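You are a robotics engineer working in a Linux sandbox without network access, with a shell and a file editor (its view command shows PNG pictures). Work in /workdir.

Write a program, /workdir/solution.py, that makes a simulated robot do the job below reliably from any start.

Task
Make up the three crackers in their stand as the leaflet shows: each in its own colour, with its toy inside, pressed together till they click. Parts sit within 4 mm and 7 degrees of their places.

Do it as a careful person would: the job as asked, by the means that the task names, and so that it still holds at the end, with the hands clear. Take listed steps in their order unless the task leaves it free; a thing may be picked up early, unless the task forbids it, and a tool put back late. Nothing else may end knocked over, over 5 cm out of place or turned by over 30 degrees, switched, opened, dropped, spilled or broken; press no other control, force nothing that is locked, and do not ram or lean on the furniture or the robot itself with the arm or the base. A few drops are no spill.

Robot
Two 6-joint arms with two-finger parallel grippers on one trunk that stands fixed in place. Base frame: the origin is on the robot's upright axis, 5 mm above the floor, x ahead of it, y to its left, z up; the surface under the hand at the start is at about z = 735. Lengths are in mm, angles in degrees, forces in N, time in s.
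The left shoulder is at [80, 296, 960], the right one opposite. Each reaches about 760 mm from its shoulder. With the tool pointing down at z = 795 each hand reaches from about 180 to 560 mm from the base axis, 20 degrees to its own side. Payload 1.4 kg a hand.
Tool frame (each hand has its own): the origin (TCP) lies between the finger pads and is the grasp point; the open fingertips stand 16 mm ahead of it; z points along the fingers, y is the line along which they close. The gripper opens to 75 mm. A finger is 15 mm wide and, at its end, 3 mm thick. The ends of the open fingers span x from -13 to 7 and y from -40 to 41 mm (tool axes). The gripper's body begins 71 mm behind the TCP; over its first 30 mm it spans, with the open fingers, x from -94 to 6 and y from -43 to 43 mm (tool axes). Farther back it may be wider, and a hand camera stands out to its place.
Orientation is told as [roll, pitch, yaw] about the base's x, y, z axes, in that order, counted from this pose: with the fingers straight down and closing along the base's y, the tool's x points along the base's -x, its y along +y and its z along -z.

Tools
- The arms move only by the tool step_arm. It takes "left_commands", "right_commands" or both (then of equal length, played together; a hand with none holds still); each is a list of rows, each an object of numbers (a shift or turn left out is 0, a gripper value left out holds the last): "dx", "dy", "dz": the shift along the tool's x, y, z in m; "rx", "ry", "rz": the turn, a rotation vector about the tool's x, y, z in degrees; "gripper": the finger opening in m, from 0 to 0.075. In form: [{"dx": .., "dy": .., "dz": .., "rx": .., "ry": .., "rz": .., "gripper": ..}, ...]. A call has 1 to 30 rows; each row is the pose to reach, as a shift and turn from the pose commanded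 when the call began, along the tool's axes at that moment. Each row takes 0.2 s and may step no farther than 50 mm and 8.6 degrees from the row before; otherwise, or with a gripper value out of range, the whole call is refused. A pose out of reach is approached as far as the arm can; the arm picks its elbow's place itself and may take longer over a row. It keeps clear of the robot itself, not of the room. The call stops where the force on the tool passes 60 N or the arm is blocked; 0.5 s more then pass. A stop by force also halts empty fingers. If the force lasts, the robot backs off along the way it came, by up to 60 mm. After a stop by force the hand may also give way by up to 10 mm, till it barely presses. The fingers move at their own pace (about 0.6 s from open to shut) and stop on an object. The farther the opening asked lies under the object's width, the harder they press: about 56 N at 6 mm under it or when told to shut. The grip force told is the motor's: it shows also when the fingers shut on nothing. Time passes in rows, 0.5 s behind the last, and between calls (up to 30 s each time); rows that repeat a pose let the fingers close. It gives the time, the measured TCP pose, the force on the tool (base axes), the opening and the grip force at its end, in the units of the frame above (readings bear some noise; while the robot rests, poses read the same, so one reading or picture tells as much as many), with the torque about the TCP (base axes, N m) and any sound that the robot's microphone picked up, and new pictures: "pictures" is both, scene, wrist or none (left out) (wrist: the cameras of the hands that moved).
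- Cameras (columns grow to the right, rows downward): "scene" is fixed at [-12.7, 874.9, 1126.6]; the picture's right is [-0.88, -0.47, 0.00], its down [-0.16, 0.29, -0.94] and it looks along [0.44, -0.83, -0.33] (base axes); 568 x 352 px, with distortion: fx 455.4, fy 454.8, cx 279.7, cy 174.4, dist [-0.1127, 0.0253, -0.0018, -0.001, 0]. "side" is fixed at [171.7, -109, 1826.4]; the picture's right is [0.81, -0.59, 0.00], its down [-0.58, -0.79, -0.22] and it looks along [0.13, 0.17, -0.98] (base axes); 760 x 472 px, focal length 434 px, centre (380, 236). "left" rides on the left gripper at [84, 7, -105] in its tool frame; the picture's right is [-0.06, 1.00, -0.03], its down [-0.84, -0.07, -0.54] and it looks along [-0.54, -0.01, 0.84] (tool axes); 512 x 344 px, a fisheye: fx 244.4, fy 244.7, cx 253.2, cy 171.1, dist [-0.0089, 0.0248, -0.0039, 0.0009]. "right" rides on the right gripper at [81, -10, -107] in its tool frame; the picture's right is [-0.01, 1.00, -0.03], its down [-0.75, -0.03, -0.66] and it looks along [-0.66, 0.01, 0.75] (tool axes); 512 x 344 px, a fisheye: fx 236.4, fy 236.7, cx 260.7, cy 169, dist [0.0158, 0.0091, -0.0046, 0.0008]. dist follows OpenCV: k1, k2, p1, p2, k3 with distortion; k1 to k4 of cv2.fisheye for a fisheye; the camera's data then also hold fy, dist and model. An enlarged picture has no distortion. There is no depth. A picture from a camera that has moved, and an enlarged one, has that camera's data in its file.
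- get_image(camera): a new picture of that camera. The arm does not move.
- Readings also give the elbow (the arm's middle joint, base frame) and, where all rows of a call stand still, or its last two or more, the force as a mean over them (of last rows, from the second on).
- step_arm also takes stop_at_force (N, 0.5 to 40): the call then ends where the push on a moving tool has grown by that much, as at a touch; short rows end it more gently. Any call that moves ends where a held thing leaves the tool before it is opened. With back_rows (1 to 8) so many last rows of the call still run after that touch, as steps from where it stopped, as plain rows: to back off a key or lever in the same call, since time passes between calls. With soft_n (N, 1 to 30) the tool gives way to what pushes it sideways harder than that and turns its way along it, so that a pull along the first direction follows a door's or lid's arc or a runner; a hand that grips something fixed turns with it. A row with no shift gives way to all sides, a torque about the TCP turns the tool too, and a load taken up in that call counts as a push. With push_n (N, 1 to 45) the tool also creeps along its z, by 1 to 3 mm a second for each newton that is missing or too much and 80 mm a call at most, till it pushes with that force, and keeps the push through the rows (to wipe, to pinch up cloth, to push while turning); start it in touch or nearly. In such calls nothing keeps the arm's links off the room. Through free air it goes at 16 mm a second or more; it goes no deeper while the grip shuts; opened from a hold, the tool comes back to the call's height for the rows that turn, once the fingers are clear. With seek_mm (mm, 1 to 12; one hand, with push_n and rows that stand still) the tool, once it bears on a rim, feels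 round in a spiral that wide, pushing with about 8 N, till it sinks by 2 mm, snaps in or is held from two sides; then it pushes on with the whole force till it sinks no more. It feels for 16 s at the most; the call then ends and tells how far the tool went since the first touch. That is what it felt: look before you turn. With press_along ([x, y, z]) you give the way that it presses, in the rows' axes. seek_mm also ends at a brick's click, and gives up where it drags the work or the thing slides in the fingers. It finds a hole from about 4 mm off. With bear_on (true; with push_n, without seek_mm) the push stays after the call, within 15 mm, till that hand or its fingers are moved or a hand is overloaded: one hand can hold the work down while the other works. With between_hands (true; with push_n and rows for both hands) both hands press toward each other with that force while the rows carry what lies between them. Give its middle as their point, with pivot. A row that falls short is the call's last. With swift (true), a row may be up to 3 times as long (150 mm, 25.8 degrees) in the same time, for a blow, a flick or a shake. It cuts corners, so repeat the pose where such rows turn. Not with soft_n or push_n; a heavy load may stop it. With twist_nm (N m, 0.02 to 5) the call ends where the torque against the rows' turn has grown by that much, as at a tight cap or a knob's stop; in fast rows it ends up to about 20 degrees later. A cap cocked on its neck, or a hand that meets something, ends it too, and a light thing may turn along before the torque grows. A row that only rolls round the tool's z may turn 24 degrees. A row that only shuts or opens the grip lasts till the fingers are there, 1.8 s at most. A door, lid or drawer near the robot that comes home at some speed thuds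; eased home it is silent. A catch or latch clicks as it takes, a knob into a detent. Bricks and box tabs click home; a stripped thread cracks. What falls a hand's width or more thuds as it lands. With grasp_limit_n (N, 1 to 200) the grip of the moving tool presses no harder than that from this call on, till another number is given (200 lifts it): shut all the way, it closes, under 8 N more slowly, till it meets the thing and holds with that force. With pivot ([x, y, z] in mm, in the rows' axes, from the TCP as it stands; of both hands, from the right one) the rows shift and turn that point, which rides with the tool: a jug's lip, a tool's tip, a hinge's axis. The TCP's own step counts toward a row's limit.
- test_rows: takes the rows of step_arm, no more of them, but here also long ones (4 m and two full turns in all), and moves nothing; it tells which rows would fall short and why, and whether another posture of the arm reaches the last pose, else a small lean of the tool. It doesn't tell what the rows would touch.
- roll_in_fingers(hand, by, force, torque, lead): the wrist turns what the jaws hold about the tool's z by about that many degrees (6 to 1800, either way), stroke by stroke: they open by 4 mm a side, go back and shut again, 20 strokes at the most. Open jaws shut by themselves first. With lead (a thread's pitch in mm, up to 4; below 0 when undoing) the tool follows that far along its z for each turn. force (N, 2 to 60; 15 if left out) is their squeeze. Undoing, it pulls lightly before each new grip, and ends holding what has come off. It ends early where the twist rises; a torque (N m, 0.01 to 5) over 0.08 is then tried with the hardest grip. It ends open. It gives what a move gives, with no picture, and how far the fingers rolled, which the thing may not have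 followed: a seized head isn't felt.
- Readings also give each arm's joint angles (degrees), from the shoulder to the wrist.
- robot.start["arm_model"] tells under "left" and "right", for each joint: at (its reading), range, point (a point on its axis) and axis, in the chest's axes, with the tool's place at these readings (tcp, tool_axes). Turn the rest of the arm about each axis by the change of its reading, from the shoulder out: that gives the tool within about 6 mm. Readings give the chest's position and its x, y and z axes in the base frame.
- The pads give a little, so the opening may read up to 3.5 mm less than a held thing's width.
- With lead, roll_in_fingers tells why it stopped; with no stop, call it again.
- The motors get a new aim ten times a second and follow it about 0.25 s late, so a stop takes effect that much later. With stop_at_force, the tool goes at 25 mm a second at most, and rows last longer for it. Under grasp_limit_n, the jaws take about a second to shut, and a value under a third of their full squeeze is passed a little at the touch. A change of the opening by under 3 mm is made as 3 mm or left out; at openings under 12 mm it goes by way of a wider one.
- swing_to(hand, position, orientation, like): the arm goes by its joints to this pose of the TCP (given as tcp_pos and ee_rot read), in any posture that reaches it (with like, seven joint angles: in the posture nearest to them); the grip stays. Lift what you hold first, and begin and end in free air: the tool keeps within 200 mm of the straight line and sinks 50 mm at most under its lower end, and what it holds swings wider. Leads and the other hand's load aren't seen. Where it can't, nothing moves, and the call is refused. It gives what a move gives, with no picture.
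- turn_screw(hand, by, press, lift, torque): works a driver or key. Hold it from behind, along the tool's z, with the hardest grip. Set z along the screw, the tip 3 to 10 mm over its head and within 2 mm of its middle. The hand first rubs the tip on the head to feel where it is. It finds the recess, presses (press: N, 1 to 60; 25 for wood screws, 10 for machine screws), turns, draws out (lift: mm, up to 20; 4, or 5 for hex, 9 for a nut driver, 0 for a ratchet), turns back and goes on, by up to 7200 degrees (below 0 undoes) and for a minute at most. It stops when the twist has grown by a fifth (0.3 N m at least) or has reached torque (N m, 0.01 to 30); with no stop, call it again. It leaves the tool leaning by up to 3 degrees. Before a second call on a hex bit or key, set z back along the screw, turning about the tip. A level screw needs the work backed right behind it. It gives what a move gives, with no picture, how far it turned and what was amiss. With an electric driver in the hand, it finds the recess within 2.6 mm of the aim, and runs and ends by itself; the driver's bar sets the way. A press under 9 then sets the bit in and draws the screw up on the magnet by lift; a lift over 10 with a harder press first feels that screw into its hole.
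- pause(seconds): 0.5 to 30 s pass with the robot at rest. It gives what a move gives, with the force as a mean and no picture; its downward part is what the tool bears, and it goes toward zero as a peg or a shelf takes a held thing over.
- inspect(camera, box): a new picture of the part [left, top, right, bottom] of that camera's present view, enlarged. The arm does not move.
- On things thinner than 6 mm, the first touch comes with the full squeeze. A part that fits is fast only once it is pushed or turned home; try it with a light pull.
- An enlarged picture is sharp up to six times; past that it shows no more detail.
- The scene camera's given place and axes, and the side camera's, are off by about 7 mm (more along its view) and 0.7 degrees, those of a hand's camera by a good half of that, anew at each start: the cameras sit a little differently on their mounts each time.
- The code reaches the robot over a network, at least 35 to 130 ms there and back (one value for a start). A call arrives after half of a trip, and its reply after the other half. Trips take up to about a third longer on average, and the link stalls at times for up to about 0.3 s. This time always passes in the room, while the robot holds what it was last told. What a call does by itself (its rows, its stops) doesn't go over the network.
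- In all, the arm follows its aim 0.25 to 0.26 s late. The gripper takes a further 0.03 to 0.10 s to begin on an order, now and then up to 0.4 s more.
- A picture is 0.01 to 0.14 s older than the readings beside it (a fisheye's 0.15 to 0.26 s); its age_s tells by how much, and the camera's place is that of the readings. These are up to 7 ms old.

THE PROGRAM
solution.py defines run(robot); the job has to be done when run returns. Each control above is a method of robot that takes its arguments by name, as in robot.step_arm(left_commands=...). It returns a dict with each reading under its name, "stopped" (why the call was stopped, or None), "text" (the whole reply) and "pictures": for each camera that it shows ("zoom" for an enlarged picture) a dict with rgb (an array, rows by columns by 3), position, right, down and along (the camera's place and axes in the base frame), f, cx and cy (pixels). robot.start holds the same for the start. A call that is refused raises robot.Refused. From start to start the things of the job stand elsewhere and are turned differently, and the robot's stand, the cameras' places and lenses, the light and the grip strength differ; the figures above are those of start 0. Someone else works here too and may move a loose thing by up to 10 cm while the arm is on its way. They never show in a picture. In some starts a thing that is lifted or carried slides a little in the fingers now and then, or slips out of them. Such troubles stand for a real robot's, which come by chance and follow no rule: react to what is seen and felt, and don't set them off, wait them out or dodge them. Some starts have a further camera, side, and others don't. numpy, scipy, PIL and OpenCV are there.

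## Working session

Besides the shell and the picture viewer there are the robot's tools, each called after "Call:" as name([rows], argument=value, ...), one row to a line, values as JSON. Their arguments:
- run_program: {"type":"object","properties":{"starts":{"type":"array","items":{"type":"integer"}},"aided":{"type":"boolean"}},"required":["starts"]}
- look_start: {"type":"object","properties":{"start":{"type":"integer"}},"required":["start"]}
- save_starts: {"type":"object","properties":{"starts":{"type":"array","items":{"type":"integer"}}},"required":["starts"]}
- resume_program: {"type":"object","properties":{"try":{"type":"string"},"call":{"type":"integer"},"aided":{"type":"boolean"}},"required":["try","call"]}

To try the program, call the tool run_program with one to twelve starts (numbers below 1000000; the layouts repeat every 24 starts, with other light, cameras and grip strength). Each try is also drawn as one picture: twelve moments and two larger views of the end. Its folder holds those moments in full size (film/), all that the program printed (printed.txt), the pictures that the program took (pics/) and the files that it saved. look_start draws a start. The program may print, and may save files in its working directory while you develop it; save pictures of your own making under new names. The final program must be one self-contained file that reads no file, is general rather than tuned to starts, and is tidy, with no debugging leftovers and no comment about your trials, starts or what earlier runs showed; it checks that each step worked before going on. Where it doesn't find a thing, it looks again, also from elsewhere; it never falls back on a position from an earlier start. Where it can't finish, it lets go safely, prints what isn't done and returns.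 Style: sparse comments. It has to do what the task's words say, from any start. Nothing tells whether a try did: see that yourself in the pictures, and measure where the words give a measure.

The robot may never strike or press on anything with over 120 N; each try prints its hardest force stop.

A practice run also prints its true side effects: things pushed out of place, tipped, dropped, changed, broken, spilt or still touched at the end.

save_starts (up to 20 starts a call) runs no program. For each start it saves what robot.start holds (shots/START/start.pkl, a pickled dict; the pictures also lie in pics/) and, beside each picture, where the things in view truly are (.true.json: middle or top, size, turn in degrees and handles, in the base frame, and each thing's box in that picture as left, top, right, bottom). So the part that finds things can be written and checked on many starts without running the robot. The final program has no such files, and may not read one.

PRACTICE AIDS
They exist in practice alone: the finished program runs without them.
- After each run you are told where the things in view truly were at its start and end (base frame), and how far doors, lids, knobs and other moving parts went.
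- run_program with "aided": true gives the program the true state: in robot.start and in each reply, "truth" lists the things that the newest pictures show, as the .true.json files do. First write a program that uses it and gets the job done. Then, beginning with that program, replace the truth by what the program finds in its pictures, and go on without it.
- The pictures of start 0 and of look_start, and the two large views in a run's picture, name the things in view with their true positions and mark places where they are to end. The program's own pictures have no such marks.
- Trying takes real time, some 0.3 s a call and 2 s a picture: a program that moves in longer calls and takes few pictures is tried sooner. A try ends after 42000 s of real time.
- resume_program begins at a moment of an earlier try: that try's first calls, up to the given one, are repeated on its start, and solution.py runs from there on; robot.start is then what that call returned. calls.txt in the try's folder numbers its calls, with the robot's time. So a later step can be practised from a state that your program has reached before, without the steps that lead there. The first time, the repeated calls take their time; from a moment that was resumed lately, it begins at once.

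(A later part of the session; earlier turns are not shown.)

```bash
cd /workdir && cat src/p5_room.py src/p6_find.py
```

```text
# ---------------------------------------------------------------- what is where

MAT_THICKNESS = 9
PLUG = 9.8
TRUNK = np.array([140, 400, 885])
OTHER_HAND = np.array([(-10, 0, -20, 60), (-44, 0, -80, 75), (30, 0, -120, 30), (92, 0, -120, 40)])


def hand_balls(arm, opening):
    """The hand as balls (x, y, z, radius) in the tool frame, with more margin the farther from the tips."""
    balls = []
    for z in (14.5, 10, 5, 0, -6, -13, -21, -30, -40, -51, -62):
        back, thick = (np.interp(z, FINGER[:, 0], FINGER[:, k]) for k in (1, 2))
        for x in np.linspace(back + thick / 2, 6 - thick / 2, int((6 - back) / max(5, thick)) + 1):
            balls += [(x, side * (opening + thick) / 2, z, thick / 2) for side in (-1, 1)]
    balls += [(x, y, -79, 18) for x, y in lattice(np.linspace(-80, -6, 4), np.linspace(-46, 46, 5))]
    balls += [(-44, 0, z, 36) for z in (-110, -140, -170)] + [(-80, 0, -106, 20)]
    R, p = arm.bracket()
    camera = np.r_[p - 19 * R[:, 2], 26]
    return np.vstack([balls, camera, np.linspace(np.r_[camera[:3], 12], [0, 0, camera[2], 12], 6)])


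def arm_balls(arm, joints):
    _, _, points, axes = chain(arm.hand, joints)
    root, elbow, wrist, knuckle = (points[..., k, :] for k in (1, 2, 3, 4))
    centres = [knuckle, knuckle - 68 * axes[..., 4, :], *np.linspace(wrist, elbow, 6), *np.linspace(elbow, root, 6)[1:]]
    return np.concatenate([np.stack(centres, -2), np.full(joints.shape[:-1] + (len(centres), 1), 50)], -1)


def thing_balls(thing):
    heights = np.linspace(-1, 1, 3) * max(thing.shape.height / 2 - thing.shape.radius / 2, 0)
    return np.c_[thing.world(heights[:, None] * Z), np.full(3, thing.radius * 1.12)]


def placed(balls, R, p):
    centres = balls[:, :3] @ inverse(R) + p[..., None, :]
    return np.concatenate([centres, np.broadcast_to(balls[:, 3:], centres.shape[:-1] + (1,))], -1)


def find_leaflets(points, floor):
    """The slanting leaflets, each as the planes (normals, offsets) that enclose it."""
    rng, leaflets, points = np.random.default_rng(0), [], points[(points[:, 2] > floor + 20) & (points[:, 2] < floor + 270)]
    while len(points) > 25 and len(leaflets) < 2:
        a, b = points[rng.integers(len(points), size=(2, 3000))]
        fronts = unit(np.cross(b - a, Z))
        normals = -np.sign(fronts[:, :1]) * fronts * .866 + Z / 2
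        near = abs(points @ normals.T - (normals * a).sum(1)) < 2
        near &= (norm(points[:, None] - a) < 400) & (abs(fronts[:, 0]) > .5)
        k = (np.where(points[:, 2] > floor + 75, 1, .3) @ near).argmax()
        if (points[near[:, k], 2] > floor + 75).sum() < 7:
            break
        along, front = unit(np.cross(Z, normals[k])), normals[k] @ a[k]
        low, high = np.percentile(points[near[:, k]] @ along, [1.5, 98.5])
        leaflets.append((np.array([normals[k], along, -along, Z]),
                         np.array([front + 1, max(high + 22, low + 400), -min(low - 22, high - 400), floor + 268])))
        points = points[(points @ leaflets[-1][0].T - leaflets[-1][1]).max(1) > 10]
    return leaflets


class Room:
    """The things found so far and everything else that the arms must keep off."""

    def __init__(self, arms):
        self.arms, self.things, self.leaflets, self.clutter = arms, {}, [], None
        self.floor, self.mat, self.size, self.rng = 750., None, 1., np.random.default_rng(0)
        self.mishaps, self.detours = dict.fromkeys(PARTS, 0), dict.fromkeys(PARTS, 0)

    def add(self, thing):
        self.things[thing.key] = thing
        return thing

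    def others(self, thing):
        return [t for t in self.things.values() if t.key != thing.key]

    def ground(self, points):
        """The height of the mat or the table under points."""
        if self.mat is None:
            return np.full(points.shape[:-1], self.floor)
        return self.floor - MAT_THICKNESS * np.clip(self.off_mat(points) / 4 - .5, 0, 1)

    def bed(self, thing, points):
        """The height at which the thing would come to rest at each point."""
        height = self.ground(points)
        for other in self.others(thing):
            if other.key == STAND or (thing.kind, other.kind) == ("toy", "foot") and other.axis[2] > .98:
                over = (abs(other.local(points * [1, 1, 0] + other.p * Z)) < [other.shape.extent(X), other.shape.radius, 9]).all(-1)
                height = np.where(over, other.p[2] + other.height / 2, height)
        return height

    def off_mat(self, points):
        R, middle, half = self.mat
        return (abs((points[..., :2] - middle) @ R) - half).max(-1)

    def nearness(self, points):
        """1 on the mat and less away from it, where other work lies about."""
        return 1. if self.mat is None else 1 / (1 + (np.maximum(self.off_mat(points), 0) / 220) ** 2)

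    def clearance(self, arm, balls, things=None, ground=True):
        """The least gap between each set of balls and the room."""
        points, radii = balls[..., :3], balls[..., 3]
        gaps = box_distance(points, TRUNK) - 32
        if ground:
            gaps = np.minimum(gaps, points[..., 2] - self.ground(points))
        for normals, offsets in self.leaflets:
            gaps = np.minimum(gaps, (points @ normals.T - offsets).max(-1))
        other = self.arms[arm is self.arms[0]]
        for ball in np.vstack([arm_balls(other, other.joints), placed(OTHER_HAND, *other.pose)]):
            gaps = np.minimum(gaps, norm(points - ball[:3]) - ball[3])
        for thing in self.things.values() if things is None else things:
            near = norm(points - thing.p) < thing.reach + radii + 30
            gaps[near] = np.minimum(gaps[near], thing.bulk(points[near]))
        if self.clutter is not None:
            low = points[..., 2] - radii < self.floor + 100
            gaps[low] = np.minimum(gaps[low], self.clutter.query(points[low], distance_upper_bound=60)[0])
        return (gaps - radii).min(-1)

    def gap(self, arm, joints, opening, things=None, load=None):
        """The clearance of the arm, and of a load given in the tool frame, at each set of joint angles."""
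        hand = placed(np.vstack([hand_balls(arm, opening)] + ([thing_balls(load)] if load else [])), *arm.forward(joints))
        forearm, upper_arm = np.split(arm_balls(arm, joints), [8], -2)
        gaps = self.clearance(arm, np.concatenate([hand, forearm], -2), things)
        for ball in np.moveaxis(upper_arm, -2, 0)[1:, ..., None, :]:
            gaps = np.minimum(gaps, (norm(hand[..., :3] - ball[..., :3]) - hand[..., 3] - ball[..., 3]).min(-1))
        return gaps

    def viewpoint(self, arm, things, elevation, eyes=(), balls=np.zeros((0, 4)), keep_off=np.zeros((0, 4))):
        """Joint angles for a clear view of the things, at right angles in plan to the views from the other eyes."""
        points = np.vstack([thing.surface[::4] for thing in things])
        middle, others = points.mean(0), [t for t in self.things.values() if all(t.key != thing.key for thing in things)]
        q = self.rng.uniform([-80, -50, 30, -60, -80, -105], [80, 70, 150, 80, 80, 105], (120000, 6))
        q[:, 0] += heading(middle - shoulder(arm.hand))
        R, p = arm.camera(q)
        aside, cost = angle(R @ [0, -.25, 1], middle - p), norm(middle - p) / 130 + norm(q - arm.joints) / 300
        cost += (aside / 25) ** 2 + ((90 - angle(p - middle, Z) - elevation) / 22) ** 2
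        for eye in eyes:
            cost += 2.5 * np.cos(np.radians(heading(p - middle) - heading(eye - middle))) ** 2
        k = np.flatnonzero((aside < 30) & (abs(angle(R @ [0, 1, .25], middle - p) - 90) < 13) & (arm.leeway(q) > 4))
        k = k[np.argsort(cost[k])[:2500]]
        k = k[self.gap(arm, q[k], arm.gap) > 35]
        own = np.concatenate([placed(OTHER_HAND, *arm.forward(q[k])), arm_balls(arm, q[k])], 1)
        k = k[(norm(own[:, :, None, :3] - keep_off[:, :3]) - own[:, :, None, 3] - keep_off[:, 3] > 30).all((1, 2))][:120]
        if not len(k):
            raise Trouble(f"the {arm.hand} hand has no view of the {things[0]}")
        fingers = placed(hand_balls(arm, 75)[:-7], *arm.forward(q[k]))
        hidden = np.array([screened(points, eye, others, np.vstack([balls, own])).mean() for eye, own in zip(p[k], fingers)])
        return q[k[(cost[k] + 7 * hidden).argmin()]]

    def route(self, arm, goal, opening):
        """Joint angles to pass through on a clear way to the goal."""
        rng, ends = self.rng, np.array([arm.joints, goal])
        (R, p), end_gaps = arm.forward(ends), self.gap(arm, ends, opening, load=arm.held)
        nodes = [arm.solve(R, p + Z * up - unit((p - shoulder(arm.hand)) * [1, 1, 0]) * back)
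                 for up, back in ((50, 0), (110, 0), (60, 60), (120, 80), (200, 60), (140, 200), (240, 200))]
        for margin, (spread, count) in itertools.product((25, 15, 8), ((18, 150), (30, 40), (40, 90))):
            q = np.vstack(nodes + [ends[0] + rng.random((count, 1)) * (ends[1] - ends[0]) + rng.normal(0, spread, (count, 6))])
            q = q[arm.leeway(q) > 3]
            q = np.vstack([ends, q[self.gap(arm, q, opening, load=arm.held) > margin]])
            marks = np.c_[arm.forward(q)[1], q * [3, 3, 2, 2, 2, 1]]
            lengths, checked = norm(marks[:, None] - marks) + 40, set()
            for _ in range(250):
                before = dijkstra(lengths, indices=1, return_predecessors=True)[1]
                way = [0]
                while before[way[-1]] >= 0:
                    way.append(before[way[-1]])
                for a, b in set(zip(way, way[1:])) - checked:
                    path = np.linspace(q[a], q[b], int(lengths[a, b] / 14))
                    away = norm(np.c_[arm.forward(path)[1], path][:, None] - np.c_[p, ends])
                    if (self.gap(arm, path, opening, load=arm.held) < np.minimum((end_gaps - 2 + away / 8).min(1), margin)).any():
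                        lengths[a, b] = lengths[b, a] = 0
                        break
                    checked.add((a, b))
                else:
                    if way[-1] == 1:
                        return q[way[1:]]
                    break
        raise Trouble(f"no clear way for the {arm.hand} arm")


# ---------------------------------------------------------------- finding things

CELL = 5
TABLE = lattice(np.arange(130, 860, CELL), np.arange(-760, 760, CELL), [0]).reshape(-1, 1520 // CELL, 3)
CUBE_TURNS = Rotation.create_group("O").as_matrix()


def best_views(photos, point, count, others=()):
    worth = np.array([photo.lookup(point + 12 * ring(np.arange(0, 360, 90)))[1].mean() * photo.f / norm(point - photo.p)
                      * (1.1 - screened(point[None], photo.p, others, photo.balls)[0]) for photo in photos])
    return [photos[k] for k in np.argsort(-worth)[:count] if worth[k] > 0]


def main_paint(thing):
    special = {"stand": WOOD, "die": DARK, "bell": BRASS, "toadstool": ORANGE}
    return special[str(thing)] if str(thing) in special else COLOURS.index(thing.colour)


def agreement(thing, places, photos):
    """How well the photos show the thing's paints, and nothing like it round about, were it at each of these places."""
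    points, paints, squareness = thing.shape.aspects
    offsets, kinds = points @ thing.R.T * thing.size, paints[:, None] == np.unique(paints)
    hits, total = np.zeros((2, len(places), kinds.shape[1])) + [[[0]], [[1e-9]]]
    halo = 0
    for photo in photos:
        eye = unit(thing.local(photo.p))
        weight = squareness[(Shape.BEARINGS @ eye).argmax()]
        k = np.flatnonzero(weight)
        index, shown = photo.lookup(places[:, None] + offsets[k])
        hits += (photo.paints[index + (paints[k],)] * (shown * weight[k])) @ kinds[k] / 255
        total += (shown * weight[k]) @ kinds[k]
        around = [way * (thing.shape.extent(way) + 4) for way in ring(np.arange(0, 360, 36)) @ align(Z, eye).T]
        index, shown = photo.lookup(places[:, None] + thing.world(around) - thing.p)
        halo += (photo.paints[index + (main_paint(thing),)] * shown).mean(1) / 255 / len(photos)
    return np.exp((np.log(hits / total + .03) * total ** .4).sum(1) / (total ** .4).sum(1)) * (1 - halo) ** 2


def seeds(room, thing, photos, count):
    """The places where the photos best agree on the thing's main paint."""
    paint = main_paint(thing)
    points = TABLE + Z * (room.bed(thing, TABLE)[..., None] + (18 if thing.kind in ("toy", "stand") else 25))
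    hits, total = np.zeros((2,) + TABLE.shape[:2])
    for photo in photos:
        index, shown = photo.lookup(points)
        weight = shown * (300 / norm(points - photo.p)) ** 3
        hits += cv2.blur(photo.paints[..., paint], (7, 7))[index] * weight / 255
        total += weight
    share = hits / (total + .1) * room.nearness(points)
    for normals, offsets in room.leaflets:
        share[(points @ normals.T - offsets).max(-1) < 6] = 0
    for other in room.others(thing):
        near = norm(points - other.p) < other.reach + 10
        share[near] *= other.bulk(points[near]) > 3
    width = thing.radius / CELL
    share, around = (ndimage.gaussian_filter(share, k * width) for k in (.5, 1.5))
    share -= around * (thing.kind in ("toy", "stand"))
    if thing.kind == "stand":
        share = ndimage.gaussian_filter(np.maximum(share, 0), 1.4 * width)
    peaks = (share == ndimage.maximum_filter(share, 7)) & (share > .005)
    return points[peaks][np.argsort(-share[peaks])[:count]]


def resting_turns(thing, fine):
    """Orientations to try, in groups: upright, lying, and odd ones."""
    if thing.kind == "stand":
        return [spin(Z, np.arange(0, 360, 8))]
    if str(thing) == "die":
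        return [np.vstack([spin(Z, np.arange(0, 180, 18)) @ align(up, Z) for up in (Z, X, Y, -Y, -Z)])]
    usual = [spin(X, [0]), spin(Z, np.arange(0, 360, 20)) @ spin(X, thing.lying)]
    if fine:
        odd = [spin(Z, yaw + np.arange(0, 60, 15)) @ spin(X, lean + np.array([-12, 12, -12, 12]))
               for yaw, lean in lattice(range(0, 360, 60), (45, 90, 135))]
        return usual + odd + [spin(X, [180])]
    return usual + [np.vstack([spin(Z, np.arange(0, 360, 45)) @ spin(X, lean) for lean in (45, 130)] + [spin(X, [180])])]


def read_die(die, photos, others=()):
    """The same die, turned so that its pips match the photos."""
    normals = np.vstack([np.eye(3), -np.eye(3)])
    faces = np.array([lattice(*[np.linspace(-7.5, 7.5, 10)] * 2, [die.shape.radius]) @ align(Z, n).T for n in normals])
    shades = np.zeros(faces.shape[:2])
    for photo in photos:
        points = die.world(faces)
        shown = photo.lookup(points)[1] & ~screened(points.reshape(-1, 3), photo.p, others, photo.balls).reshape(6, -1)
        grey = photo.colours(photo.project(points)[0]).mean(2)
        grey = (grey - (grey * shown).sum(1, keepdims=True) / (shown.sum(1, keepdims=True) + 1e-9)) * shown
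        facing = np.maximum(normals @ unit(die.local(photo.p)) - .25, 0) * shown.mean(1)
        shades += unit(grey) * facing[:, None] * photo.f / norm(photo.p - die.p)
    pips = np.exp(-(norm((faces @ CUBE_TURNS[:, None])[..., None, :] - die.shape.pips).min(-1) / 2.3) ** 2)
    return die.at(die.R @ CUBE_TURNS[(unit(pips - pips.mean(2, keepdims=True)) * shades).sum((1, 2)).argmin()], die.p)


def guesses_at(room, thing, seed, views, fine=False):
    """The best resting pose of each group near the seed, the likeliest first."""
    step = 2.2 if str(thing) == "die" else thing.radius / (4 if thing.kind in ("stand", "toy") else 3)
    grid, guesses = lattice(*[np.arange(-4, 5) * step] * 2, [-9, 9] if thing.kind == "stand" else [0]), []
    for k, turns in enumerate(resting_turns(thing, fine)):
        trials = [thing.at(R, seed) for R in turns]
        for trial in trials:
            places, contacts = seed + grid, trial.surface - seed if k > 1 else -trial.stature * Z[None]
            places[:, 2] = (room.bed(thing, places[:, None] + contacts) - contacts[:, 2]).max(1) + grid[:, 2]
            scores = agreement(trial, places, views)
            trial.p, trial.merit = places[scores.argmax()], scores.max() * room.nearness(seed)
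        guesses.append(ranked(trials)[0])
    return ranked(guesses)


def ranked(things):
    return sorted(things, key=lambda thing: -thing.merit)


def candidates(room, thing, photos, count):
    """Likely poses of a thing, each with its merit."""
    others = room.others(thing)
    sites = [guesses_at(room, thing, seed, views, count > 4) for seed in seeds(room, thing, photos, 2 * count + 2)
             if (views := best_views(photos, seed, 5, others))]
    sites = [[guess for guess in site if all(other.bulk(guess.p[None])[0] > 0 for other in others)] for site in sites]
    sites = sorted(filter(None, sites), key=lambda site: -site[0].merit)
    return ranked(judge(guess, photos, others) for site in sites[:count] for guess in site
                  if guess.merit > max(.6 * site[0].merit, .4 * sites[0][0].merit))


def judge(guess, photos, others):
    """Fit a guess to the photos and rate it."""
    views = best_views(photos, guess.p, 5, others)
    if not views:
        return guess.at(guess.R, guess.p)
    stand, noise = guess.kind == "stand", max(.2, .3 * norm(views[0].p - guess.p) / views[0].f)
    if str(guess) == "die":
        guess = read_die(fit(guess, views, others, (4, 2), noise=noise), views, others)
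    spans = (25, 12, 6, 3) if stand else (6, 3) if guess.kind == "toy" else (12, 6, 3)
    thing = fit(guess, views, others, spans, sizing=5 if stand else 1e-3, noise=noise)
    askew = abs(angle(thing.axis, Z) - [0, thing.lying, 180 * (thing.lying == 90)]).min()
    thing.merit = thing.support * agreement(thing, thing.p[None], views)[0] * np.interp(askew, [10, 25], [1, .75])
    return thing


def overlap(a, b):
    return norm(a.p - b.p) < a.reach + b.reach and min(a.bulk(b.surface).min(), b.bulk(a.surface).min(), a.bulk(b.p[None])[0]) < -5


def find(room, keys, photos, count=4):
    """Look for things in wide photos, and add to the room those that show clearly."""
    pool = [t for key in keys for t in candidates(room, Thing(*key, room.size), photos, count)]
    found = []
    for thing in sorted(pool, key=lambda t: -t.merit * t.support * room.nearness(t.p)):
        lift = thing.p[2] - thing.stature - room.floor
        if (thing.merit > .13 and thing.key not in found and (thing.kind == "stand" or -15 < lift < 28)
                and not any(overlap(thing, other) for other in room.others(thing))):
            found.append(room.add(thing).key)


def find_mat(room, photos):
    """The axes, middle and half size of the grey mat that the stand is on, from its edges against the paler table."""
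    middle, axes, best = room.things[STAND].p, [np.arange(-n, n + 1) * CELL for n in (140, 60)], (0, None)
    points, rise, weight = TABLE + Z * room.floor, np.zeros((2,) + TABLE.shape[:2]), .3
    for photo in photos:
        index, shown = photo.lookup(points)
        colours = photo.rgb[index] / photo.white
        worth = ndimage.binary_erosion(shown & (colours.min(2) > .65 * colours.max(2))) * (400 / norm(points - photo.p)) ** 2
        rise, weight = rise + np.clip(np.gradient(np.log(colours[..., 0] + .1)), -.1, .1) * worth, weight + worth
    for R in spin(Z, np.arange(50, 130, .7))[:, :2, :2]:
        cells = (middle[:2] + lattice(*axes) @ R.T - TABLE[0, 0, :2]) / CELL
        along, across = (R.T @ [ndimage.map_coordinates(r / weight, cells.T, order=1) for r in rise]).reshape(2, len(axes[0]), -1)
        sums = along.cumsum(1) + across.cumsum(0)
        for i, j in itertools.product(range(138, 156), range(52, 60)):
            boxes = sums[i:, j:] - sums[:-i, j:] - sums[i:, :-j] + sums[:-i, :-j]
            if boxes.max() > best[0]:
                (a, b), half = np.unravel_index(boxes.argmax(), boxes.shape), np.array([i, j]) * CELL / 2
                best = boxes.max(), (R, middle[:2] + R @ (half + [axes[0][a], axes[1][b]]), half)
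    return best[1]


def find_table(room, photos):
    """The cells of the pale table top."""
    votes = 0
    for photo in photos:
        index, shown = photo.lookup(TABLE + Z * room.floor)
        colours = photo.rgb[index] / photo.white
        votes = votes + shown * ((colours.min(2) > np.maximum(.8 * colours.max(2), .4)) - .7)
    labels = ndimage.label(ndimage.binary_opening((votes > 0) | (room.off_mat(TABLE) < 0), iterations=3))[0]
    cells = np.argwhere(labels == np.bincount(labels[labels > 0]).argmax())[:, ::-1]
    return TABLE[cv2.fillConvexPoly(np.zeros(labels.shape, np.uint8), cv2.convexHull(np.int32(cells)), 1) > 0]


def find_clutter(room, photos):
    """Points above the table that look coloured in nearly every photo and belong to no known thing."""
    points = (find_table(room, photos)[:, None] + Z * (room.floor + np.arange(0, 70, 6)[:, None])).reshape(-1, 3)
    things = list(room.things.values())
    for exact in (False, True):
        hits, total = np.zeros((2, len(points)))
        for photo in photos:
            index, shown = photo.lookup(points)
            if exact:
                shown[shown] = ~screened(photo.p + 1.5 * (points[shown] - photo.p), photo.p, things)
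            hits += shown & (photo.paints[..., :IVORY].max(2) > 150)[index]
            total += shown
        points = points[(hits >= 3) & (hits > .8 * total)]
        for thing in things:
            points = points[thing.bulk(points) > 6]
    return cKDTree(points) if len(points) else None
```

```bash
cd /workdir && cat src/p3_arm.py && sed -n 95,168p src/p2_fit.py && cat dev/wrap.py | head -120
```

```text
# ---------------------------------------------------------------- the arms

STIFFNESS = np.radians([80, 80, 80, 11, 10, 10]) * 1000
FRICTION = np.array([.27, .8, .6, .5, .42, .38])
# rows: joint offsets, sag per N m, play, the camera's turn and shift on its bracket, the base's turn and shift, gear ripple
USUAL_ERRORS = np.array([[0, .2, 0, 0, 0, 0], [0, .041, .032, .33, .5, 0], [.15, 0, 0, .08, .1, 0], [0] * 6,
                         [0, -1.1, 0, 0, 0, 0], [0] * 6, [0] * 6])
ERROR_SPREAD = np.array([[.7, .7, .7, 3, 3, 3], [.01, .004, .004, .15, .2, .1], [.04, .02, .02, .05, .05, .05],
                         [.35, .35, .35, 6, 6, 6], [.35, .35, .01, 5, 5, 5], [.1] * 6, [.1] * 6])
# sections of a finger: tool z, least tool x, thickness
FINGER = np.array([(-71, -93, 22), (-56, -93, 22), (-38, -45, 17), (-5, -17, 6), (16, -3, 3)], float)
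WIDE_VIEW = [90, 0, 430, 228]


class Trouble(Exception):
    """A step did not work out."""


def jacobian(hand, q, point=None):
    """Shift of a point on the tool, and the tool's turn, for a degree of each joint."""
    _, p, points, axes = chain(hand, q)
    point = p if point is None else point
    return np.concatenate([np.radians(np.cross(axes, point[..., None, :] - points)), axes], -1)


def true_joints(hand, q, slack, errors, strain=0):
    R, _, points, axes = chain(hand, q)
    middles = np.array([points[0], (points[1] + points[2]) / 2, (points[2] + points[3]) / 2,
                        .3 * points[3] + .7 * points[4], points[4] + 35 * R[:, 2], points[4] + 70 * R[:, 2]])
    weights = np.triu(np.tile([0, 14.4, 9.6, 4.6, 3.9, 6.9], (6, 1)))
    load = ((np.cross(weights @ middles - weights.sum(1)[:, None] * points, -Z) * axes).sum(1) + strain) / 1000
    ripple = (errors[5:] * ring(2 * q).T[:2]).sum(0)
    return q + errors[0] + errors[1] * load + errors[2] * np.r_[slack, np.tanh(load[1:] / .05)] + ripple


class Arm:
    """q holds the joint angles as read and aim those last commanded; paths are given in true angles."""

    def __init__(self, robot, hand, sounds):
        self.robot, self.hand, self.lens = robot, hand, robot.start["pictures"][hand]
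        self.errors, self.lag = USUAL_ERRORS.copy(), np.array([-FRICTION, FRICTION])
        self.white = np.full(3, 180, np.float32)
        self.q, self.slack, self.strain, self.held, self.sounds, self.still = None, 0., np.zeros(6), None, sounds, True
        self.read(robot.start)
        self.aim = self.q
        (R, p), (camera_R, camera_p) = chain(hand, self.q)[:2], camera_pose(self.lens)
        self.mount = R.T @ camera_R, (camera_p - p) @ R

    def read(self, reply):
        self.reply, side, key = reply, SIDE[self.hand], self.hand + "_"
        q = (np.delete(reply[key + "joint angles"], 2) - [0, 0, 0, 0, 90, 0]) * [side, 1, 1, 1, side, side]
        R, p = chain(self.hand, q)[:2]
        told = Rotation.from_euler("xyz", reply[key + "ee_rot"], degrees=True).as_matrix() @ DOWN
        weight = np.repeat([.3, 1], 3)
        J = jacobian(self.hand, q) * weight
        q = q + np.linalg.solve(J @ J.T + np.eye(6), J @ (np.r_[reply[key + "tcp_pos"] - p, turn_of(told @ R.T)] * weight))
        if self.q is not None:
            self.slack = np.clip(self.slack - (q - self.q)[0] / USUAL_ERRORS[2, 0], -1, 1)
        self.q, self.gap = q, reply[key + "finger_gap"]
        self.force = np.array(reply.get(key + "mean force", reply[key + "wrist_force"]))
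        self.listen(reply)

    def listen(self, reply):
        heard = " ".join(re.findall("heard.*", reply.get("text", ""))).replace("snap", "click")
        self.sounds.update(sound for sound in ("click", "pop", "thud") if sound in heard)
        return reply

    @property
    def joints(self):
        return true_joints(self.hand, self.q, self.slack, self.errors, self.strain)

    @property
    def pose(self):
        return self.forward(self.joints)

    @property
    def load(self):
        """The held thing where it is now."""
        R, p = self.pose
        return self.held.at(R @ self.held.R, p + R @ self.held.p)

    def hold(self, thing):
        R, p = self.pose
        self.held = thing.at(R.T @ thing.R, (thing.p - p) @ R)

    def base(self, errors=None):
        """The turn and shift from where the arm should stand to where it does."""
        error = (self.errors if errors is None else errors)[4]
        R = turn(error[:3])
        return R, error[3:] + shoulder(self.hand) - R @ shoulder(self.hand)

    def forward(self, joints, errors=None):
        (R, p), (base_R, base_p) = chain(self.hand, joints)[:2], self.base(errors)
        return base_R @ R, p @ base_R.T + base_p

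    def solve(self, R, p):
        base_R, base_p = self.base()
        return joints_for(self.hand, base_R.T @ R, (p - base_p) @ base_R)

    def leeway(self, joints):
        """Degrees left to the nearest joint limit, to a straight elbow, or to swinging into the chest."""
        q = joints - self.errors[0]
        left = np.concatenate([q - LOWEST, HIGHEST - q, q[..., 2:3] - 22, 83 - SIDE[self.hand] * q[..., :1]], -1)
        return np.nan_to_num(left.min(-1), nan=-1)

    def bracket(self, errors=None):
        error = (self.errors if errors is None else errors)[3]
        return turn(error[:3]) @ self.mount[0], self.mount[1] + error[3:]

    def camera(self, joints, errors=None):
        (R, p), (camera_R, camera_p) = self.forward(joints, errors), self.bracket(errors)
        return R @ camera_R, p + R @ camera_p

    def send(self, aims, opening=None, pace=1., **options):
        """Command joint angles, through rows as short as step_arm wants them."""
        aims = np.vstack([self.aim, np.clip(aims, LOWEST, HIGHEST)])
        fine = []
        for a, b in zip(aims, aims[1:]):
            rate = (b - a) @ jacobian(self.hand, np.linspace(a, b, 5))
            count = int(max(norm(rate[:, :3]).max() / 42, norm(rate[:, 3:]).max() / 7.5) / pace) + 1
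            fine.extend(np.linspace(a, b, count + 1)[1:])
        for first in range(0, len(fine), 30):
            part = np.array(fine[first:first + 30])
            (R, p), (Rs, ps) = chain(self.hand, self.aim)[:2], chain(self.hand, part)[:2]
            rows = [dict(zip(("dx", "dy", "dz", "rx", "ry", "rz"), row), **{} if opening is None else
                         {"gripper": float(np.clip(opening, 0, 75)) / 1000})
                    for row in np.c_[(ps - p) @ R / 1000, turn_of(R.T @ Rs)].tolist()]
            self.read(self.robot.step_arm(**{self.hand + "_commands": rows}, **options))
            self.aim, self.still, why = part[-1], abs(part[-1] - self.aim).max() < .5, self.reply["stopped"]
            if why or abs(self.aim - self.q + self.strain / STIFFNESS).max() > (25 if self.strain.any() else 9):
                self.take_up()
                raise Trouble(f"the {self.hand} arm was stopped: {why or 'it fell short'}")

    def take_up(self):
        """Make the commanded pose the one that the arm is in."""
        self.aim, self.strain, key = self.q, np.zeros(6), self.hand + "_"
        with contextlib.suppress(self.robot.Refused):
            self.read(self.robot.swing_to(hand=self.hand, position=list(self.reply[key + "tcp_pos"]),
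                                          orientation=list(self.reply[key + "ee_rot"]), like=list(self.reply[key + "joint angles"])))

    def follow(self, path, **options):
        """Go through joint angles, leading each joint by the lag that its friction has shown."""
        goals = np.atleast_2d(path) - (self.joints - self.q)
        aims, before, lead = [], self.q, np.clip(self.aim - self.q, *self.lag)
        for goal in goals:
            way = np.sign(goal - before) * (abs(goal - before) > .04)
            wanted = np.where(way == 0, .8 * lead + .2 * self.lag.mean(0), np.where(way > 0, *self.lag[::-1]))
            if not aims:
                aims.append(before + .8 * wanted + .2 * self.lag.mean(0))
            before, lead = goal, wanted
            aims.append(goal + lead)
        self.send(aims, **options)
        if abs(self.aim - self.q).max() > 3:
            return self.take_up()
        self.lag += .6 * np.clip(goals[-1] - self.q, -.6, .6) * [way < 0, way > 0]
        half = np.clip((self.lag[1] - self.lag[0]) / 2, .2 * FRICTION, 3 * FRICTION)
        self.lag = np.clip(self.lag.mean(0), -2.8, 2.8) + [-half, half]

    def line(self, R, p, step=8):
        from_R, from_p = self.pose
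        twist = turn_of(R @ from_R.T)
        shares = np.linspace(0, 1, int(max(norm(p - from_p) / step, norm(twist) / 4)) + 2)[1:, None]
        path = self.solve(turn(shares * twist) @ from_R, from_p + shares * (p - from_p))
        if np.isnan(path).any() or self.leeway(path).min() < -2:
            raise Trouble(f"the {self.hand} arm cannot reach there")
        self.follow(path)

    def settle(self, R, p, tolerance, point=np.zeros(3), tries=6):
        """Go straight to a pose, correcting until this point of the tool is near enough."""
        for k in range(tries):
            self.line(R, p)
            now_R, now_p = self.pose
            if norm((now_p - p + (now_R - R) @ point) * [1, 1, .4]) < tolerance + .05 * k:
                break

    def ease(self, R, p):
        """One slow move that may end in a touch, and so teaches nothing about friction."""
        lag = self.lag.copy()
        self.line(R, p, 1.5)
        self.lag = lag

    def press(self, R, p, point, force):
        """Push down through the point, keeping the tool's axes and its place in plan."""
        strain = force * np.degrees(jacobian(self.hand, self.joints, point)[:, 2])
        miss = self.solve(R, np.r_[p[:2], self.pose[1][2]]) - true_joints(self.hand, self.q, self.slack, self.errors, strain)
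        more, self.strain = strain - self.strain, strain
        self.send(np.linspace(self.aim, self.aim + np.nan_to_num(miss) * .5 - more / STIFFNESS, 3)[1:])

    def surge(self, factor):
        """Raise the push by a factor and return to it in the same call, as one that ends far behind its aim counts as blocked."""
        self.send([self.q + (self.aim - self.q) * factor] * 3 + [self.aim])

    def fingers(self, opening, **options):
        self.send([self.aim] * 3, opening, **options)

    def photo(self, box=WIDE_VIEW):
        if not self.still:
            self.send([self.aim])
        photo = Photo(self.listen(self.robot.inspect(camera=self.hand, box=box))["pictures"]["zoom"])
        photo.arm, photo.q, photo.slack, photo.gap = self, self.q, self.slack, self.gap
        self.register(photo)
        return photo

    def register(self, photo):
        """Give a photo its pose and white, and mask the hand in it."""
        photo.white, (photo.R, photo.p) = self.white, self.bracket()
        pieces = [lattice([-88, 6], [-44, 44], [-92, -62]), lattice([-73, -15], [-30, 30], [-140, -92])]
        for side, k in itertools.product((-1, 1), range(len(FINGER) - 1)):
            pieces.append(np.vstack([lattice([x - 1.5, 7.5], side * (photo.gap / 2 + np.array([-1, thick + 1.5])), [z + 1])
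                                     for z, x, thick in FINGER[k:k + 2]]))
        mask = np.ones(photo.rgb.shape[:2], np.uint8)
        for piece in pieces:
            cv2.fillConvexPoly(mask, cv2.convexHull(photo.project(piece)[0].round().astype(np.int32)), 0)
        photo.free = mask > 0
        photo.R, photo.p = self.camera(true_joints(self.hand, photo.q, photo.slack, self.errors, self.strain))

    def close_up(self, things, margin=10):
        """A photo of just the part of the view that holds the things."""
        points = np.vstack([thing.surface for thing in things])
        R, p = self.camera(self.joints)
        v, lens = (points - p) @ R, self.lens
        v[:, 2] = np.maximum(v[:, 2], 20)
        K = np.array([[lens["f"], 0, lens["cx"]], [0, lens.get("fy", lens["f"]), lens["cy"]], [0, 0, 1]])
        pixels = cv2.fisheye.distortPoints(v[None, :, :2] / v[None, :, 2:], K, np.array(lens["dist"], float))[0]
        size = np.array(lens["rgb"].shape[1::-1])
        half = np.clip(np.ptp(pixels, axis=0).max() / 2 + margin * lens["f"] / norm(v).min(), 20, 130)
        middle = np.clip((pixels.min(0) + pixels.max(0)) / 2, [half + 30, half], size - [half + 30, half])
        return self.photo(np.r_[middle - half, middle + half].round().astype(int).tolist())

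def find_edges(thing, photo, span, others):
    """Search across the expected outline. Gives its points and directions, and the best three offsets and strengths."""
    points, across, behind, ahead = thing.shape.outline(thing.local(photo.p))
    points, across = thing.world(points), across @ thing.R.T
    shown = photo.lookup(points)[1] & ~screened(points, photo.p, others, photo.balls)
    points, across, behind, ahead = points[shown], across[shown], behind[shown], ahead[shown]
    if not shown.any():
        return points, across, np.zeros((0, 3)), np.zeros((0, 3))
    pixel = 1 / np.median(norm(photo.project(points + across)[0] - photo.project(points)[0]))
    step = max(.6 * pixel, span / 45)
    offsets = np.arange(-int(span / step) - 6, int(span / step) + 7) * step
    colours = photo.colours(photo.project(points[:, None] + across[:, None] * offsets[:, None])[0])
    slope = norm(ndimage.gaussian_filter1d(np.sqrt(colours + .01), 1.3, axis=1, order=1))
    match, rows = likeness(ndimage.uniform_filter1d(colours, 3, axis=1)), np.arange(len(points))[:, None]
    gloom = np.clip((.3 - ndimage.uniform_filter1d(colours, 3, axis=1).max(2)) * 4, 0, .6)
    a, b = (np.maximum(match[rows[:, 0], :, paint], gloom) for paint in (behind, ahead))
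    plain = np.where(np.isin(np.minimum(behind, ahead), BOLD), .8, .4 * (np.minimum(behind, ahead) != IVORY))[:, None]
    a, b = np.where(behind[:, None] == AIR, 1 - plain * b, a), np.where(ahead[:, None] == AIR, 1 - plain * a, b)
    low, mid, high = slope[:, 3:-5], slope[:, 4:-4], slope[:, 5:-3]
    strength = (a[:, :-8] + .08) * (b[:, 8:] + .08) * mid ** 2 / (mid ** 2 + .016 ** 2) * (mid >= low) * (mid > high)
    best = np.argsort(-strength)[:, :3]
    low, mid, high = low[rows, best], mid[rows, best], high[rows, best]
    found = offsets[best + 4] + step * np.clip(.5 * (high - low) / (2 * mid - low - high + 1e-9), -.5, .5)
    return points, across, found, np.minimum(strength[rows, best] * 1.5, 1)


def fit(thing, photos, others=(), spans=(8, 4, 1.5), loose=(20,) * 6, axes=np.eye(3), sizing=1e-3, noise=.15):
    """Refine a pose on its edges. loose is the spread allowed along and about the axes, sizing that in per cent of size.
    The result's support is the share of its visible outline that the photos bear out."""
    thing, moved, rng = thing.at(thing.R, thing.p), np.zeros(7), np.random.default_rng(0)
    basis = block_diag(axes, axes, 1)
    prior = basis @ np.diag(np.r_[loose, sizing] ** -2.) @ basis.T
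    for span in spans:
        points, across, found, strength = map(np.concatenate, zip(*(find_edges(thing, p, span, others) for p in photos)))
        if len(points) < 20:
            thing.support = 0.
            break
        arm = points - thing.p
        J = np.c_[across, np.radians(np.cross(arm, across)), (arm * across).sum(1) / 100]

        def solve(weight, offsets):
            return np.linalg.solve((J.T * weight[:, None]) @ J + prior, ((weight * offsets) @ J - prior @ moved)[..., None])[..., 0]

        def match(changes, scale):
            fits = strength / (1 + ((found - (changes @ J.T)[..., None]) / scale) ** 2) ** 1.5
            return fits.max(2), found[np.arange(len(J)), fits.argmax(2)]

        drawn = strength * rng.random((60,) + strength.shape) ** 2
        chosen = rng.random(drawn.shape[:2]) < 12 * strength[:, 0] / (strength[:, 0].sum() + 1e-9)
        chosen[0] = False
        changes = solve(chosen / (span / 4) ** 2, found[np.arange(len(J)), drawn.argmax(2)])
        changes[0] = 0
        for scale in np.geomspace(max(span / 4, noise), max(span / 14, noise * 1.5), 6):
            weight, offsets = match(changes, scale)
            changes = solve(weight / (3 * scale) ** 2, offsets)
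        weight, offsets = match(changes, scale)
        best = (weight.sum(1) - 2 * ((moved + changes) @ prior * (moved + changes)).sum(1)).argmax()
        change = changes[best]
        moved += change
        thing.p, thing.R, thing.size = thing.p + change[:3], turn(change[3:6]) @ thing.R, thing.size * (1 + change[6] / 100)
        thing.support = np.mean(((abs(found - (J @ change)[:, None]) < 3 * noise) & (strength > .2)).any(1))
    return thing


def find_white(photos):
    """One camera's colour for white, from the pale parts of the table."""
    spots = lattice(np.arange(280, 700, 12), np.arange(-600, 600, 12), [745])
    colours = np.vstack([photo.rgb[index][shown] for photo in photos for index, shown in [photo.lookup(spots)]]) + 1.
    tints = colours / np.median(colours / colours.mean(1)[:, None], 0)
    pale = colours[tints.min(1) > .8 * tints.max(1)]
    sound = pale[pale.max(1) <= max(248, np.median(pale.max(1)))]
    white = sound[sound.mean(1) >= np.percentile(sound.mean(1), 65)].mean(0)
    return np.float32(white / white.mean() * np.percentile(pale.mean(1), 85))


# ---------------------------------------------------------------- dev wrapper
import time,pickle,sys,traceback
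np.set_printoptions(precision=1,suppress=True,linewidth=200)
_S=dict(n=0,calls=0,t=0,ph=0,T={},job=None,trouble=0)
_LOG=open('log.txt','w')
def log(*a): print(f"[{_S['calls']} {_S['t']:.0f}s]",*a,file=_LOG,flush=True)
def tname(kind,c): return 'cracker stand' if kind=='stand' else {'red':'wooden die','green':'little brass bell','blue':'toy toadstool'}[c] if kind=='toy' else f'{c} cracker {kind}'
class _Robot:
    def __init__(s,r): s.r=r;s.start=r.start;s.Refused=r.Refused
    def __getattr__(s,n):
        def f(**k):
            _S['calls']+=1
            try:o=getattr(s.r,n)(**k)
            except s.Refused as e:log('REFUSED',n,e);raise
            _S['t']=o.get('t',_S['t'])
            for t in o.get('truth') or []:_S['T'][t['name']]=t
            for c in COLOURS:
                t,u=(next((x for x in o.get('truth') or [] if x['name']==tname(k,c)),None) for k in('toy','foot'))
                if t and u and _S['job'] and ('toy',c) in _S['job'].done:
                    d=np.r_[np.array(t['centre'][:2])-u['centre'][:2],t['tilt']/2]
                    if c not in _S or norm(d-_S[c])>1.5:_S[c]=d;log('TOY',c,d)
            for l in o['text'].split('\n'):
                if n in('step_arm','swing_to') and not re.match('(t|left_|right_|chest|heard|left joints|right joints)',l) and (h:=re.sub(r'[-\d.]+','',l)) and _S.setdefault(h,0)<4:_S[h]+=1;log('TEXT',l[:300])
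            if o.get('stopped'):log('STOPPED',o['stopped'])
            for l in o['text'].split('\n'):
                if any(w in l for w in('click','thud','sound','crack ','heard')):log('SOUND',l[:150])
            return o
        return f
def _overlay(ph,things,others):
    im=ph.rgb[:,:,::-1].copy()
    for t in things:
        P,_,d,w=find_edges(t,ph,1,[o for o in others if o.key!=t.key])
        for u,k in zip(ph.project(P)[0],((w>.2)&(abs(d)<.45)).any(1)): cv2.circle(im,tuple(np.round(u).astype(int).tolist()),2,(255,255,0) if k else (255,0,255),-1)
    return im
def _keep(ph):
    if not hasattr(ph,'id'):
        _S['ph']+=1;ph.id=_S['ph'];cv2.imwrite(f'p{ph.id:03d}.png',np.dstack([ph.rgb[:,:,::-1],ph.free*np.uint8(55)+np.uint8(200)]))
    return dict(id=ph.id,f=ph.f,centre=ph.centre,R=ph.R,p=ph.p.copy(),white=ph.white,balls=ph.balls)
def _t(t): return (t.kind,t.colour,t.size,t.R,t.p.copy())
_FITS=[]
_fit=fit
def fit(thing,photos,others=(),*a,**k):
    others=list(others);r=_fit(thing,photos,others,*a,**k);who=sys._getframe(1).f_code.co_name
    if who!='judge' or photos[0].f>400:
        _FITS.append((who,_t(thing),[_keep(p) for p in photos],[_t(o) for o in others],a,k,_t(r),r.support))
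        log(f'   fit#{len(_FITS)-1} {who} {thing} n{len(photos)} s{r.support:.2f} d{r.p-thing.p} a{norm(turn_of(twist_between(thing,r))):.1f} tilt{angle(r.axis,Z):.1f}')
    return r
def _true(key):
    T=_S['T'];b=('stand','') if key[0]=='foot' else ('tube' if key[0]=='crown' else 'foot',key[1])
    if tname(*key) in T and tname(*b) in T:
        t,u=T[tname(*key)],T[tname(*b)];d=np.array(t['centre'])-u['centre'];s=_S['job'].room.size
        if key[0]=='foot':d=d-spin(Z,u['yaw'])@[(COLOURS.index(key[1])-1)*88*s,6*s,0]
        d[2]-=s*{'foot':31,'toy':33+shape_of(*key).height/2,'tube':65.7,'crown':65.7}[key[0]];return f"TRUE {d} tilt {t['tilt']} base {u['centre']} {u['tilt']}"
    return ''
def _wrap(cls,name,before=None,after=None):
    f=getattr(cls,name)
    def g(s,*a,**k):
        if before:before(s,*a,**k)
        r=f(s,*a,**k)
        if after:after(s,r,*a,**k)
        return r
    setattr(cls,name,g)
def _dump():
    pickle.dump(_FITS,open('fits.pkl','wb'))
def _state(s,photos=()):
    r=s.room;_S['n']+=1
    pickle.dump(dict(things=[_t(t) for t in r.things.values()],room={k:v for k,v in vars(r).items() if k not in('arms','things')},done=set(s.done),clicked=set(s.clicked),click_force=s.click_force,photos=[_keep(p) for p in photos],
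        arms=[{k:(_t(v) if k=='held' and v else v) for k,v in vars(a).items() if k not in('robot','reply','lens')} for a in s.arms]),open(f'state{_S["n"]:02d}.pkl','wb'));_dump();return f'state{_S["n"]}'
def _things(s,*a,**k): log('THINGS',' | '.join(f'{t} {t.p.round()} t{angle(t.axis,Z):.0f} m{t.merit:.2f}' for t in s.room.things.values() if t.key not in s.done),'size %.3f floor %.1f'%(s.room.size,s.room.floor),'done',len(s.done))
_wrap(Job,'search',lambda s,p,*a,**k:log('SEARCH',_state(s,p)),_things)
def _step(s):
    log('STEP',_state(s))
    if _S['t']>2700:raise KeyboardInterrupt
_wrap(Job,'step',_step)
_wrap(Job,'grasp',lambda s,p:log('== GRASP',p.thing,p.arm.hand,'cost %.1f'%p.cost,'final',p.final,'lean %.0f'%angle(p.R[:,2],-Z),'open %.0f'%p.opening),lambda s,r,p:log('  grasped',r,'gap',p.arm.gap,'of %.1f'%(2*p.thing.radius),p.arm.force))
_wrap(Job,'sight',None,lambda s,r,arm,*a:log('  sight',np.array(offset(arm.load,r)),arm.load.p-r.p,_true(r.key),'lean %.0f'%angle(arm.pose[0][:,2],-Z),'watch',(w:=s.watcher) and np.array([norm(v:=w.camera(w.joints)[1]-r.p),90-angle(v,Z),(heading(v)-heading(arm.camera(arm.joints)[1]-r.p))%180]).round()))
_wrap(Job,'ease_down',None,lambda s,r,arm,g,h:log('  ease %.1f'%h,np.array(offset(arm.load,g)),'out %.1f'%((underside(arm.load)-underside(g))[:2]@unit((g.p-shoulder(arm.hand))[:2])),'F',arm.force))
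_wrap(Arm,'press',None,lambda s,r,R,p,pt,F,**k:log('  press %.0f'%F,s.pose[1]-p,'tilt %.1f'%norm(turn_of(s.pose[0]@R.T)),'F',s.force,'gap',s.gap))
_wrap(Job,'check',None,lambda s,r,arm,g,*a:log('  CHECK',g,g.key in s.done,'clicked',g.key in s.clicked,_true(g.key)))
_wrap(Job,'set_down',lambda s,arm,rest=None:log('  SET DOWN',rest and rest.p,_state(s)))
_wrap(Job,'tamp',lambda s,t:log('== TAMP',t))
_wrap(Job,'press_home',lambda s,arm,*a:log('  tamping',arm.hand,'lean %.0f'%angle(arm.pose[0][:,2],-Z),arm.q))
_wrap(Job,'measure',None,lambda s,r,*a:sys._getframe(2).f_code.co_name=='check' and log('  final',np.array(offset(*r))))
_wrap(Arm,'take_up',lambda s:_S['calls']>2 and log('RESYNC',s.hand,s.aim-s.q,s.q,[f.name for f in traceback.extract_stack()[::-1][3:9] if f.name!='g']))
_wrap(Job,'touch',None,lambda s,r,arm,t,R,tip:log('  touched',(top_of(r)-arm.pose[1])@arm.pose[0]-tip))
_print=print
def print(*a,**k):
    if 'file' not in k:
        log('PRINT',*a,' < '.join(f.name for f in traceback.extract_tb(sys.exc_info()[2])[::-1] if f.name!='g'))
        _S['trouble']+=1
        if _S['trouble']>MAX_TROUBLE and 'again' in a[0]:_print(*a);raise KeyboardInterrupt
    _print(*a,**k)
_run=run
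MAX_TROUBLE=6
def run(robot):
    t0=time.time();_wrap(Job,'__init__',None,lambda s,*a:_S.update(job=s))
    try:_run(_Robot(robot))
    except BaseException:log(traceback.format_exc());_print(traceback.format_exc()[-80:])
    _dump();log('END real %.0f cpu %.0f'%(time.time()-t0,time.process_time()))
```

```bash
cd /workdir/dev && ls ../runs | tail -20; grep -n "GRASP\|PRINT\|TOY\|CHECK\|fit#.* grasp\|examine\|THINGS" ../runs/024_start72/log.txt | cut -c1-190 | sed -n 1,90p
```

```text
020_start66
020_start67
020_start68
020_start69
020_start70
021_start66
022_start70
023_start70
024_start53
024_start66
024_start72
024_start73
024_start74
024_start75
024_start77
024_start78
024_start79
024_start80
024_start81
025_start66
14:[76 140s] THINGS stand [542. 172. 755.] t1 m0.61 | red tube [358. 246. 767.] t89 m0.65 | green foot [344.  42. 780.] t0 m0.60 | blue foot [432. 459. 775.] t14 m0.59 | blue tube [315. 343.
16:[76 140s] == GRASP blue foot left cost 3.9 final True lean 10 open 67
17:[79 157s]    fit#12 grasp blue foot n1 s0.08 d[1.2 7.3 0.1] a1.3 tilt14.9
18:[79 157s] PRINT Looking again: the blue foot is not where it was. grasp < step < work
20:[136 232s] THINGS stand [543. 173. 755.] t1 m0.00 | red tube [357. 245. 766.] t90 m0.49 | green foot [344.  41. 780.] t1 m0.52 | blue tube [314. 343. 765.] t100 m0.45 | red foot [403. 360
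22:[136 232s] == GRASP green foot left cost 4.0 final True lean 20 open 67
23:[139 257s]    fit#13 grasp green foot n1 s0.96 d[-2.   2.4 -0.7] a0.5 tilt0.5
56:[177 300s]   CHECK green foot True clicked False TRUE [ 0.2  0.8 -0.5] tilt 0 base [549.0, 174.0, 755.0] 0
58:[179 310s] == GRASP red foot left cost 4.1 final True lean 19 open 67
59:[182 319s]    fit#39 grasp red foot n1 s0.98 d[ 0.5  0.3 -0.9] a1.0 tilt0.2
111:[255 392s]   CHECK red foot True clicked False TRUE [-0.5 -0.5 -0.5] tilt 0 base [549.0, 174.0, 755.0] 0
113:[257 401s] == GRASP blue foot left cost 4.3 final True lean 30 open 67
114:[260 408s]    fit#80 grasp blue foot n1 s0.92 d[ 0.7  0.2 -1.3] a1.5 tilt0.3
147:[296 448s]   CHECK blue foot True clicked False TRUE [ 0.8  0.2 -0.5] tilt 0 base [549.0, 174.0, 755.0] 0
149:[298 458s] == GRASP toadstool left cost 4.5 final True lean 20 open 45
150:[301 471s]    fit#106 grasp toadstool n1 s1.00 d[-6.   3.2 -3.2] a0.6 tilt0.4
153:[302 478s] == GRASP toadstool right cost 6.2 final True lean 40 open 45
154:[305 489s]    fit#107 grasp toadstool n1 s0.98 d[ 6.9 -1.7  2.9] a0.5 tilt0.2
157:[306 494s] == GRASP toadstool left cost 4.9 final True lean 20 open 45
158:[309 507s]    fit#108 grasp toadstool n1 s0.99 d[-6.9  1.8 -3.1] a0.2 tilt0.2
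161:[310 513s] == GRASP toadstool right cost 5.8 final True lean 50 open 45
162:[313 524s]    fit#109 grasp toadstool n1 s0.99 d[ 7.  -1.8  3.2] a0.2 tilt0.2
165:[314 530s] == GRASP toadstool left cost 4.8 final True lean 20 open 45
166:[317 543s]    fit#110 grasp toadstool n1 s0.99 d[-7.   1.2 -3.3] a0.5 tilt0.4
169:[318 549s] == GRASP toadstool left cost 5.8 final True lean 20 open 45
170:[321 562s]    fit#111 grasp toadstool n1 s1.00 d[ 0.9 -0.3 -0.9] a0.3 tilt0.4
204:[358 601s]   CHECK toadstool True clicked False TRUE [-1.   1.  -0.5] tilt 0 base [514.0, 86.0, 788.0] 0
205:[359 606s] TOY blue [-1.  1.  0.]
207:[360 610s] == GRASP bell left cost 7.4 final True lean 51 open 45
208:[364 622s]    fit#138 grasp bell n1 s0.40 d[-14.9  12.3  -1.3] a0.7 tilt1.5
209:[364 622s] PRINT Looking again: the bell is not where it was. grasp < step < work
219:[434 733s] THINGS stand [543. 171. 755.] t1 m0.00 | red tube [356. 246. 766.] t90 m0.49 | blue tube [314. 342. 765.] t100 m0.47 | red crown [ 578. -227.  771.] t90 m0.44 | green crown [ 
221:[434 733s] == GRASP die right cost 15.3 final False lean 2 open 40
222:[437 740s]    fit#147 grasp die n1 s0.99 d[ 0.5 -0.6 -0.5] a2.1 tilt0.3
229:[460 774s] == GRASP die left cost 6.5 final True lean 20 open 40
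230:[463 782s]    fit#150 grasp die n1 s0.96 d[-3.8  2.2 -1.4] a0.8 tilt0.4
300:[554 867s]   CHECK die True clicked False TRUE [-1.   0.   0.2] tilt 0 base [596.0, 256.0, 788.0] 0
301:[555 872s] TOY red [-1.  0.  0.]
303:[556 878s] PRINT Looking again: a toy is nowhere to be seen. step < work
309:[619 973s] THINGS stand [542. 171. 755.] t1 m0.00 | red tube [357. 246. 766.] t90 m0.52 | blue tube [314. 342. 765.] t101 m0.50 | red crown [ 577. -227.  771.] t91 m0.44 | green crown [ 
311:[619 973s] == GRASP bell left cost 8.1 final True lean 50 open 45
312:[622 984s]    fit#210 grasp bell n1 s0.31 d[-17.9  15.5  -1.1] a1.9 tilt1.4
313:[622 984s] PRINT Looking again: the bell is not where it was. grasp < step < work
341:[767 1232s] THINGS stand [542. 174. 755.] t1 m0.00 | red tube [357. 246. 769.] t90 m0.51 | blue tube [315. 342. 768.] t100 m0.38 | red crown [ 577. -227.  772.] t91 m0.40 | green crown [
343:[767 1232s] == GRASP bell left cost 7.0 final True lean 50 open 45
344:[770 1243s]    fit#237 grasp bell n1 s0.21 d[-12.7  10.3  -0.8] a1.5 tilt3.3
345:[770 1243s] PRINT Looking again: the bell is not where it was. grasp < step < work
374:[923 1538s] THINGS stand [540. 173. 755.] t1 m0.00 | red tube [356. 247. 770.] t91 m0.50 | blue tube [315. 342. 767.] t101 m0.41 | red crown [ 578. -227.  771.] t91 m0.33 | green crown [
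376:[923 1538s] == GRASP die left cost 9.3 final True lean 19 open 29
377:[926 1548s]    fit#265 grasp die n1 s0.97 d[ 2.7  1.5 -0.1] a0.9 tilt1.4
428:[997 1614s]   CHECK die True clicked False TRUE [1.  0.  0.2] tilt 0 base [596.0, 256.0, 788.0] 0
429:[998 1618s] TOY red [1. 0. 0.]
431:[999 1624s] == GRASP bell left cost 8.9 final True lean 51 open 45
432:[1002 1633s]    fit#306 grasp bell n1 s0.40 d[-15.7  15.9  -1.5] a1.8 tilt1.7
433:[1002 1633s] PRINT Looking again: the bell is not where it was. grasp < step < work
447:[1087 1787s] THINGS stand [543. 171. 755.] t1 m0.00 | red tube [356. 246. 766.] t90 m0.49 | blue tube [314. 342. 765.] t101 m0.49 | red crown [ 578. -227.  770.] t91 m0.41 | green crown 
449:[1087 1787s] == GRASP bell left cost 8.3 final True lean 50 open 45
450:[1090 1798s]    fit#319 grasp bell n1 s0.38 d[-15.9  13.5  -1.2] a1.8 tilt1.4
451:[1090 1798s] PRINT Looking again: the bell is not where it was. grasp < step < work
```

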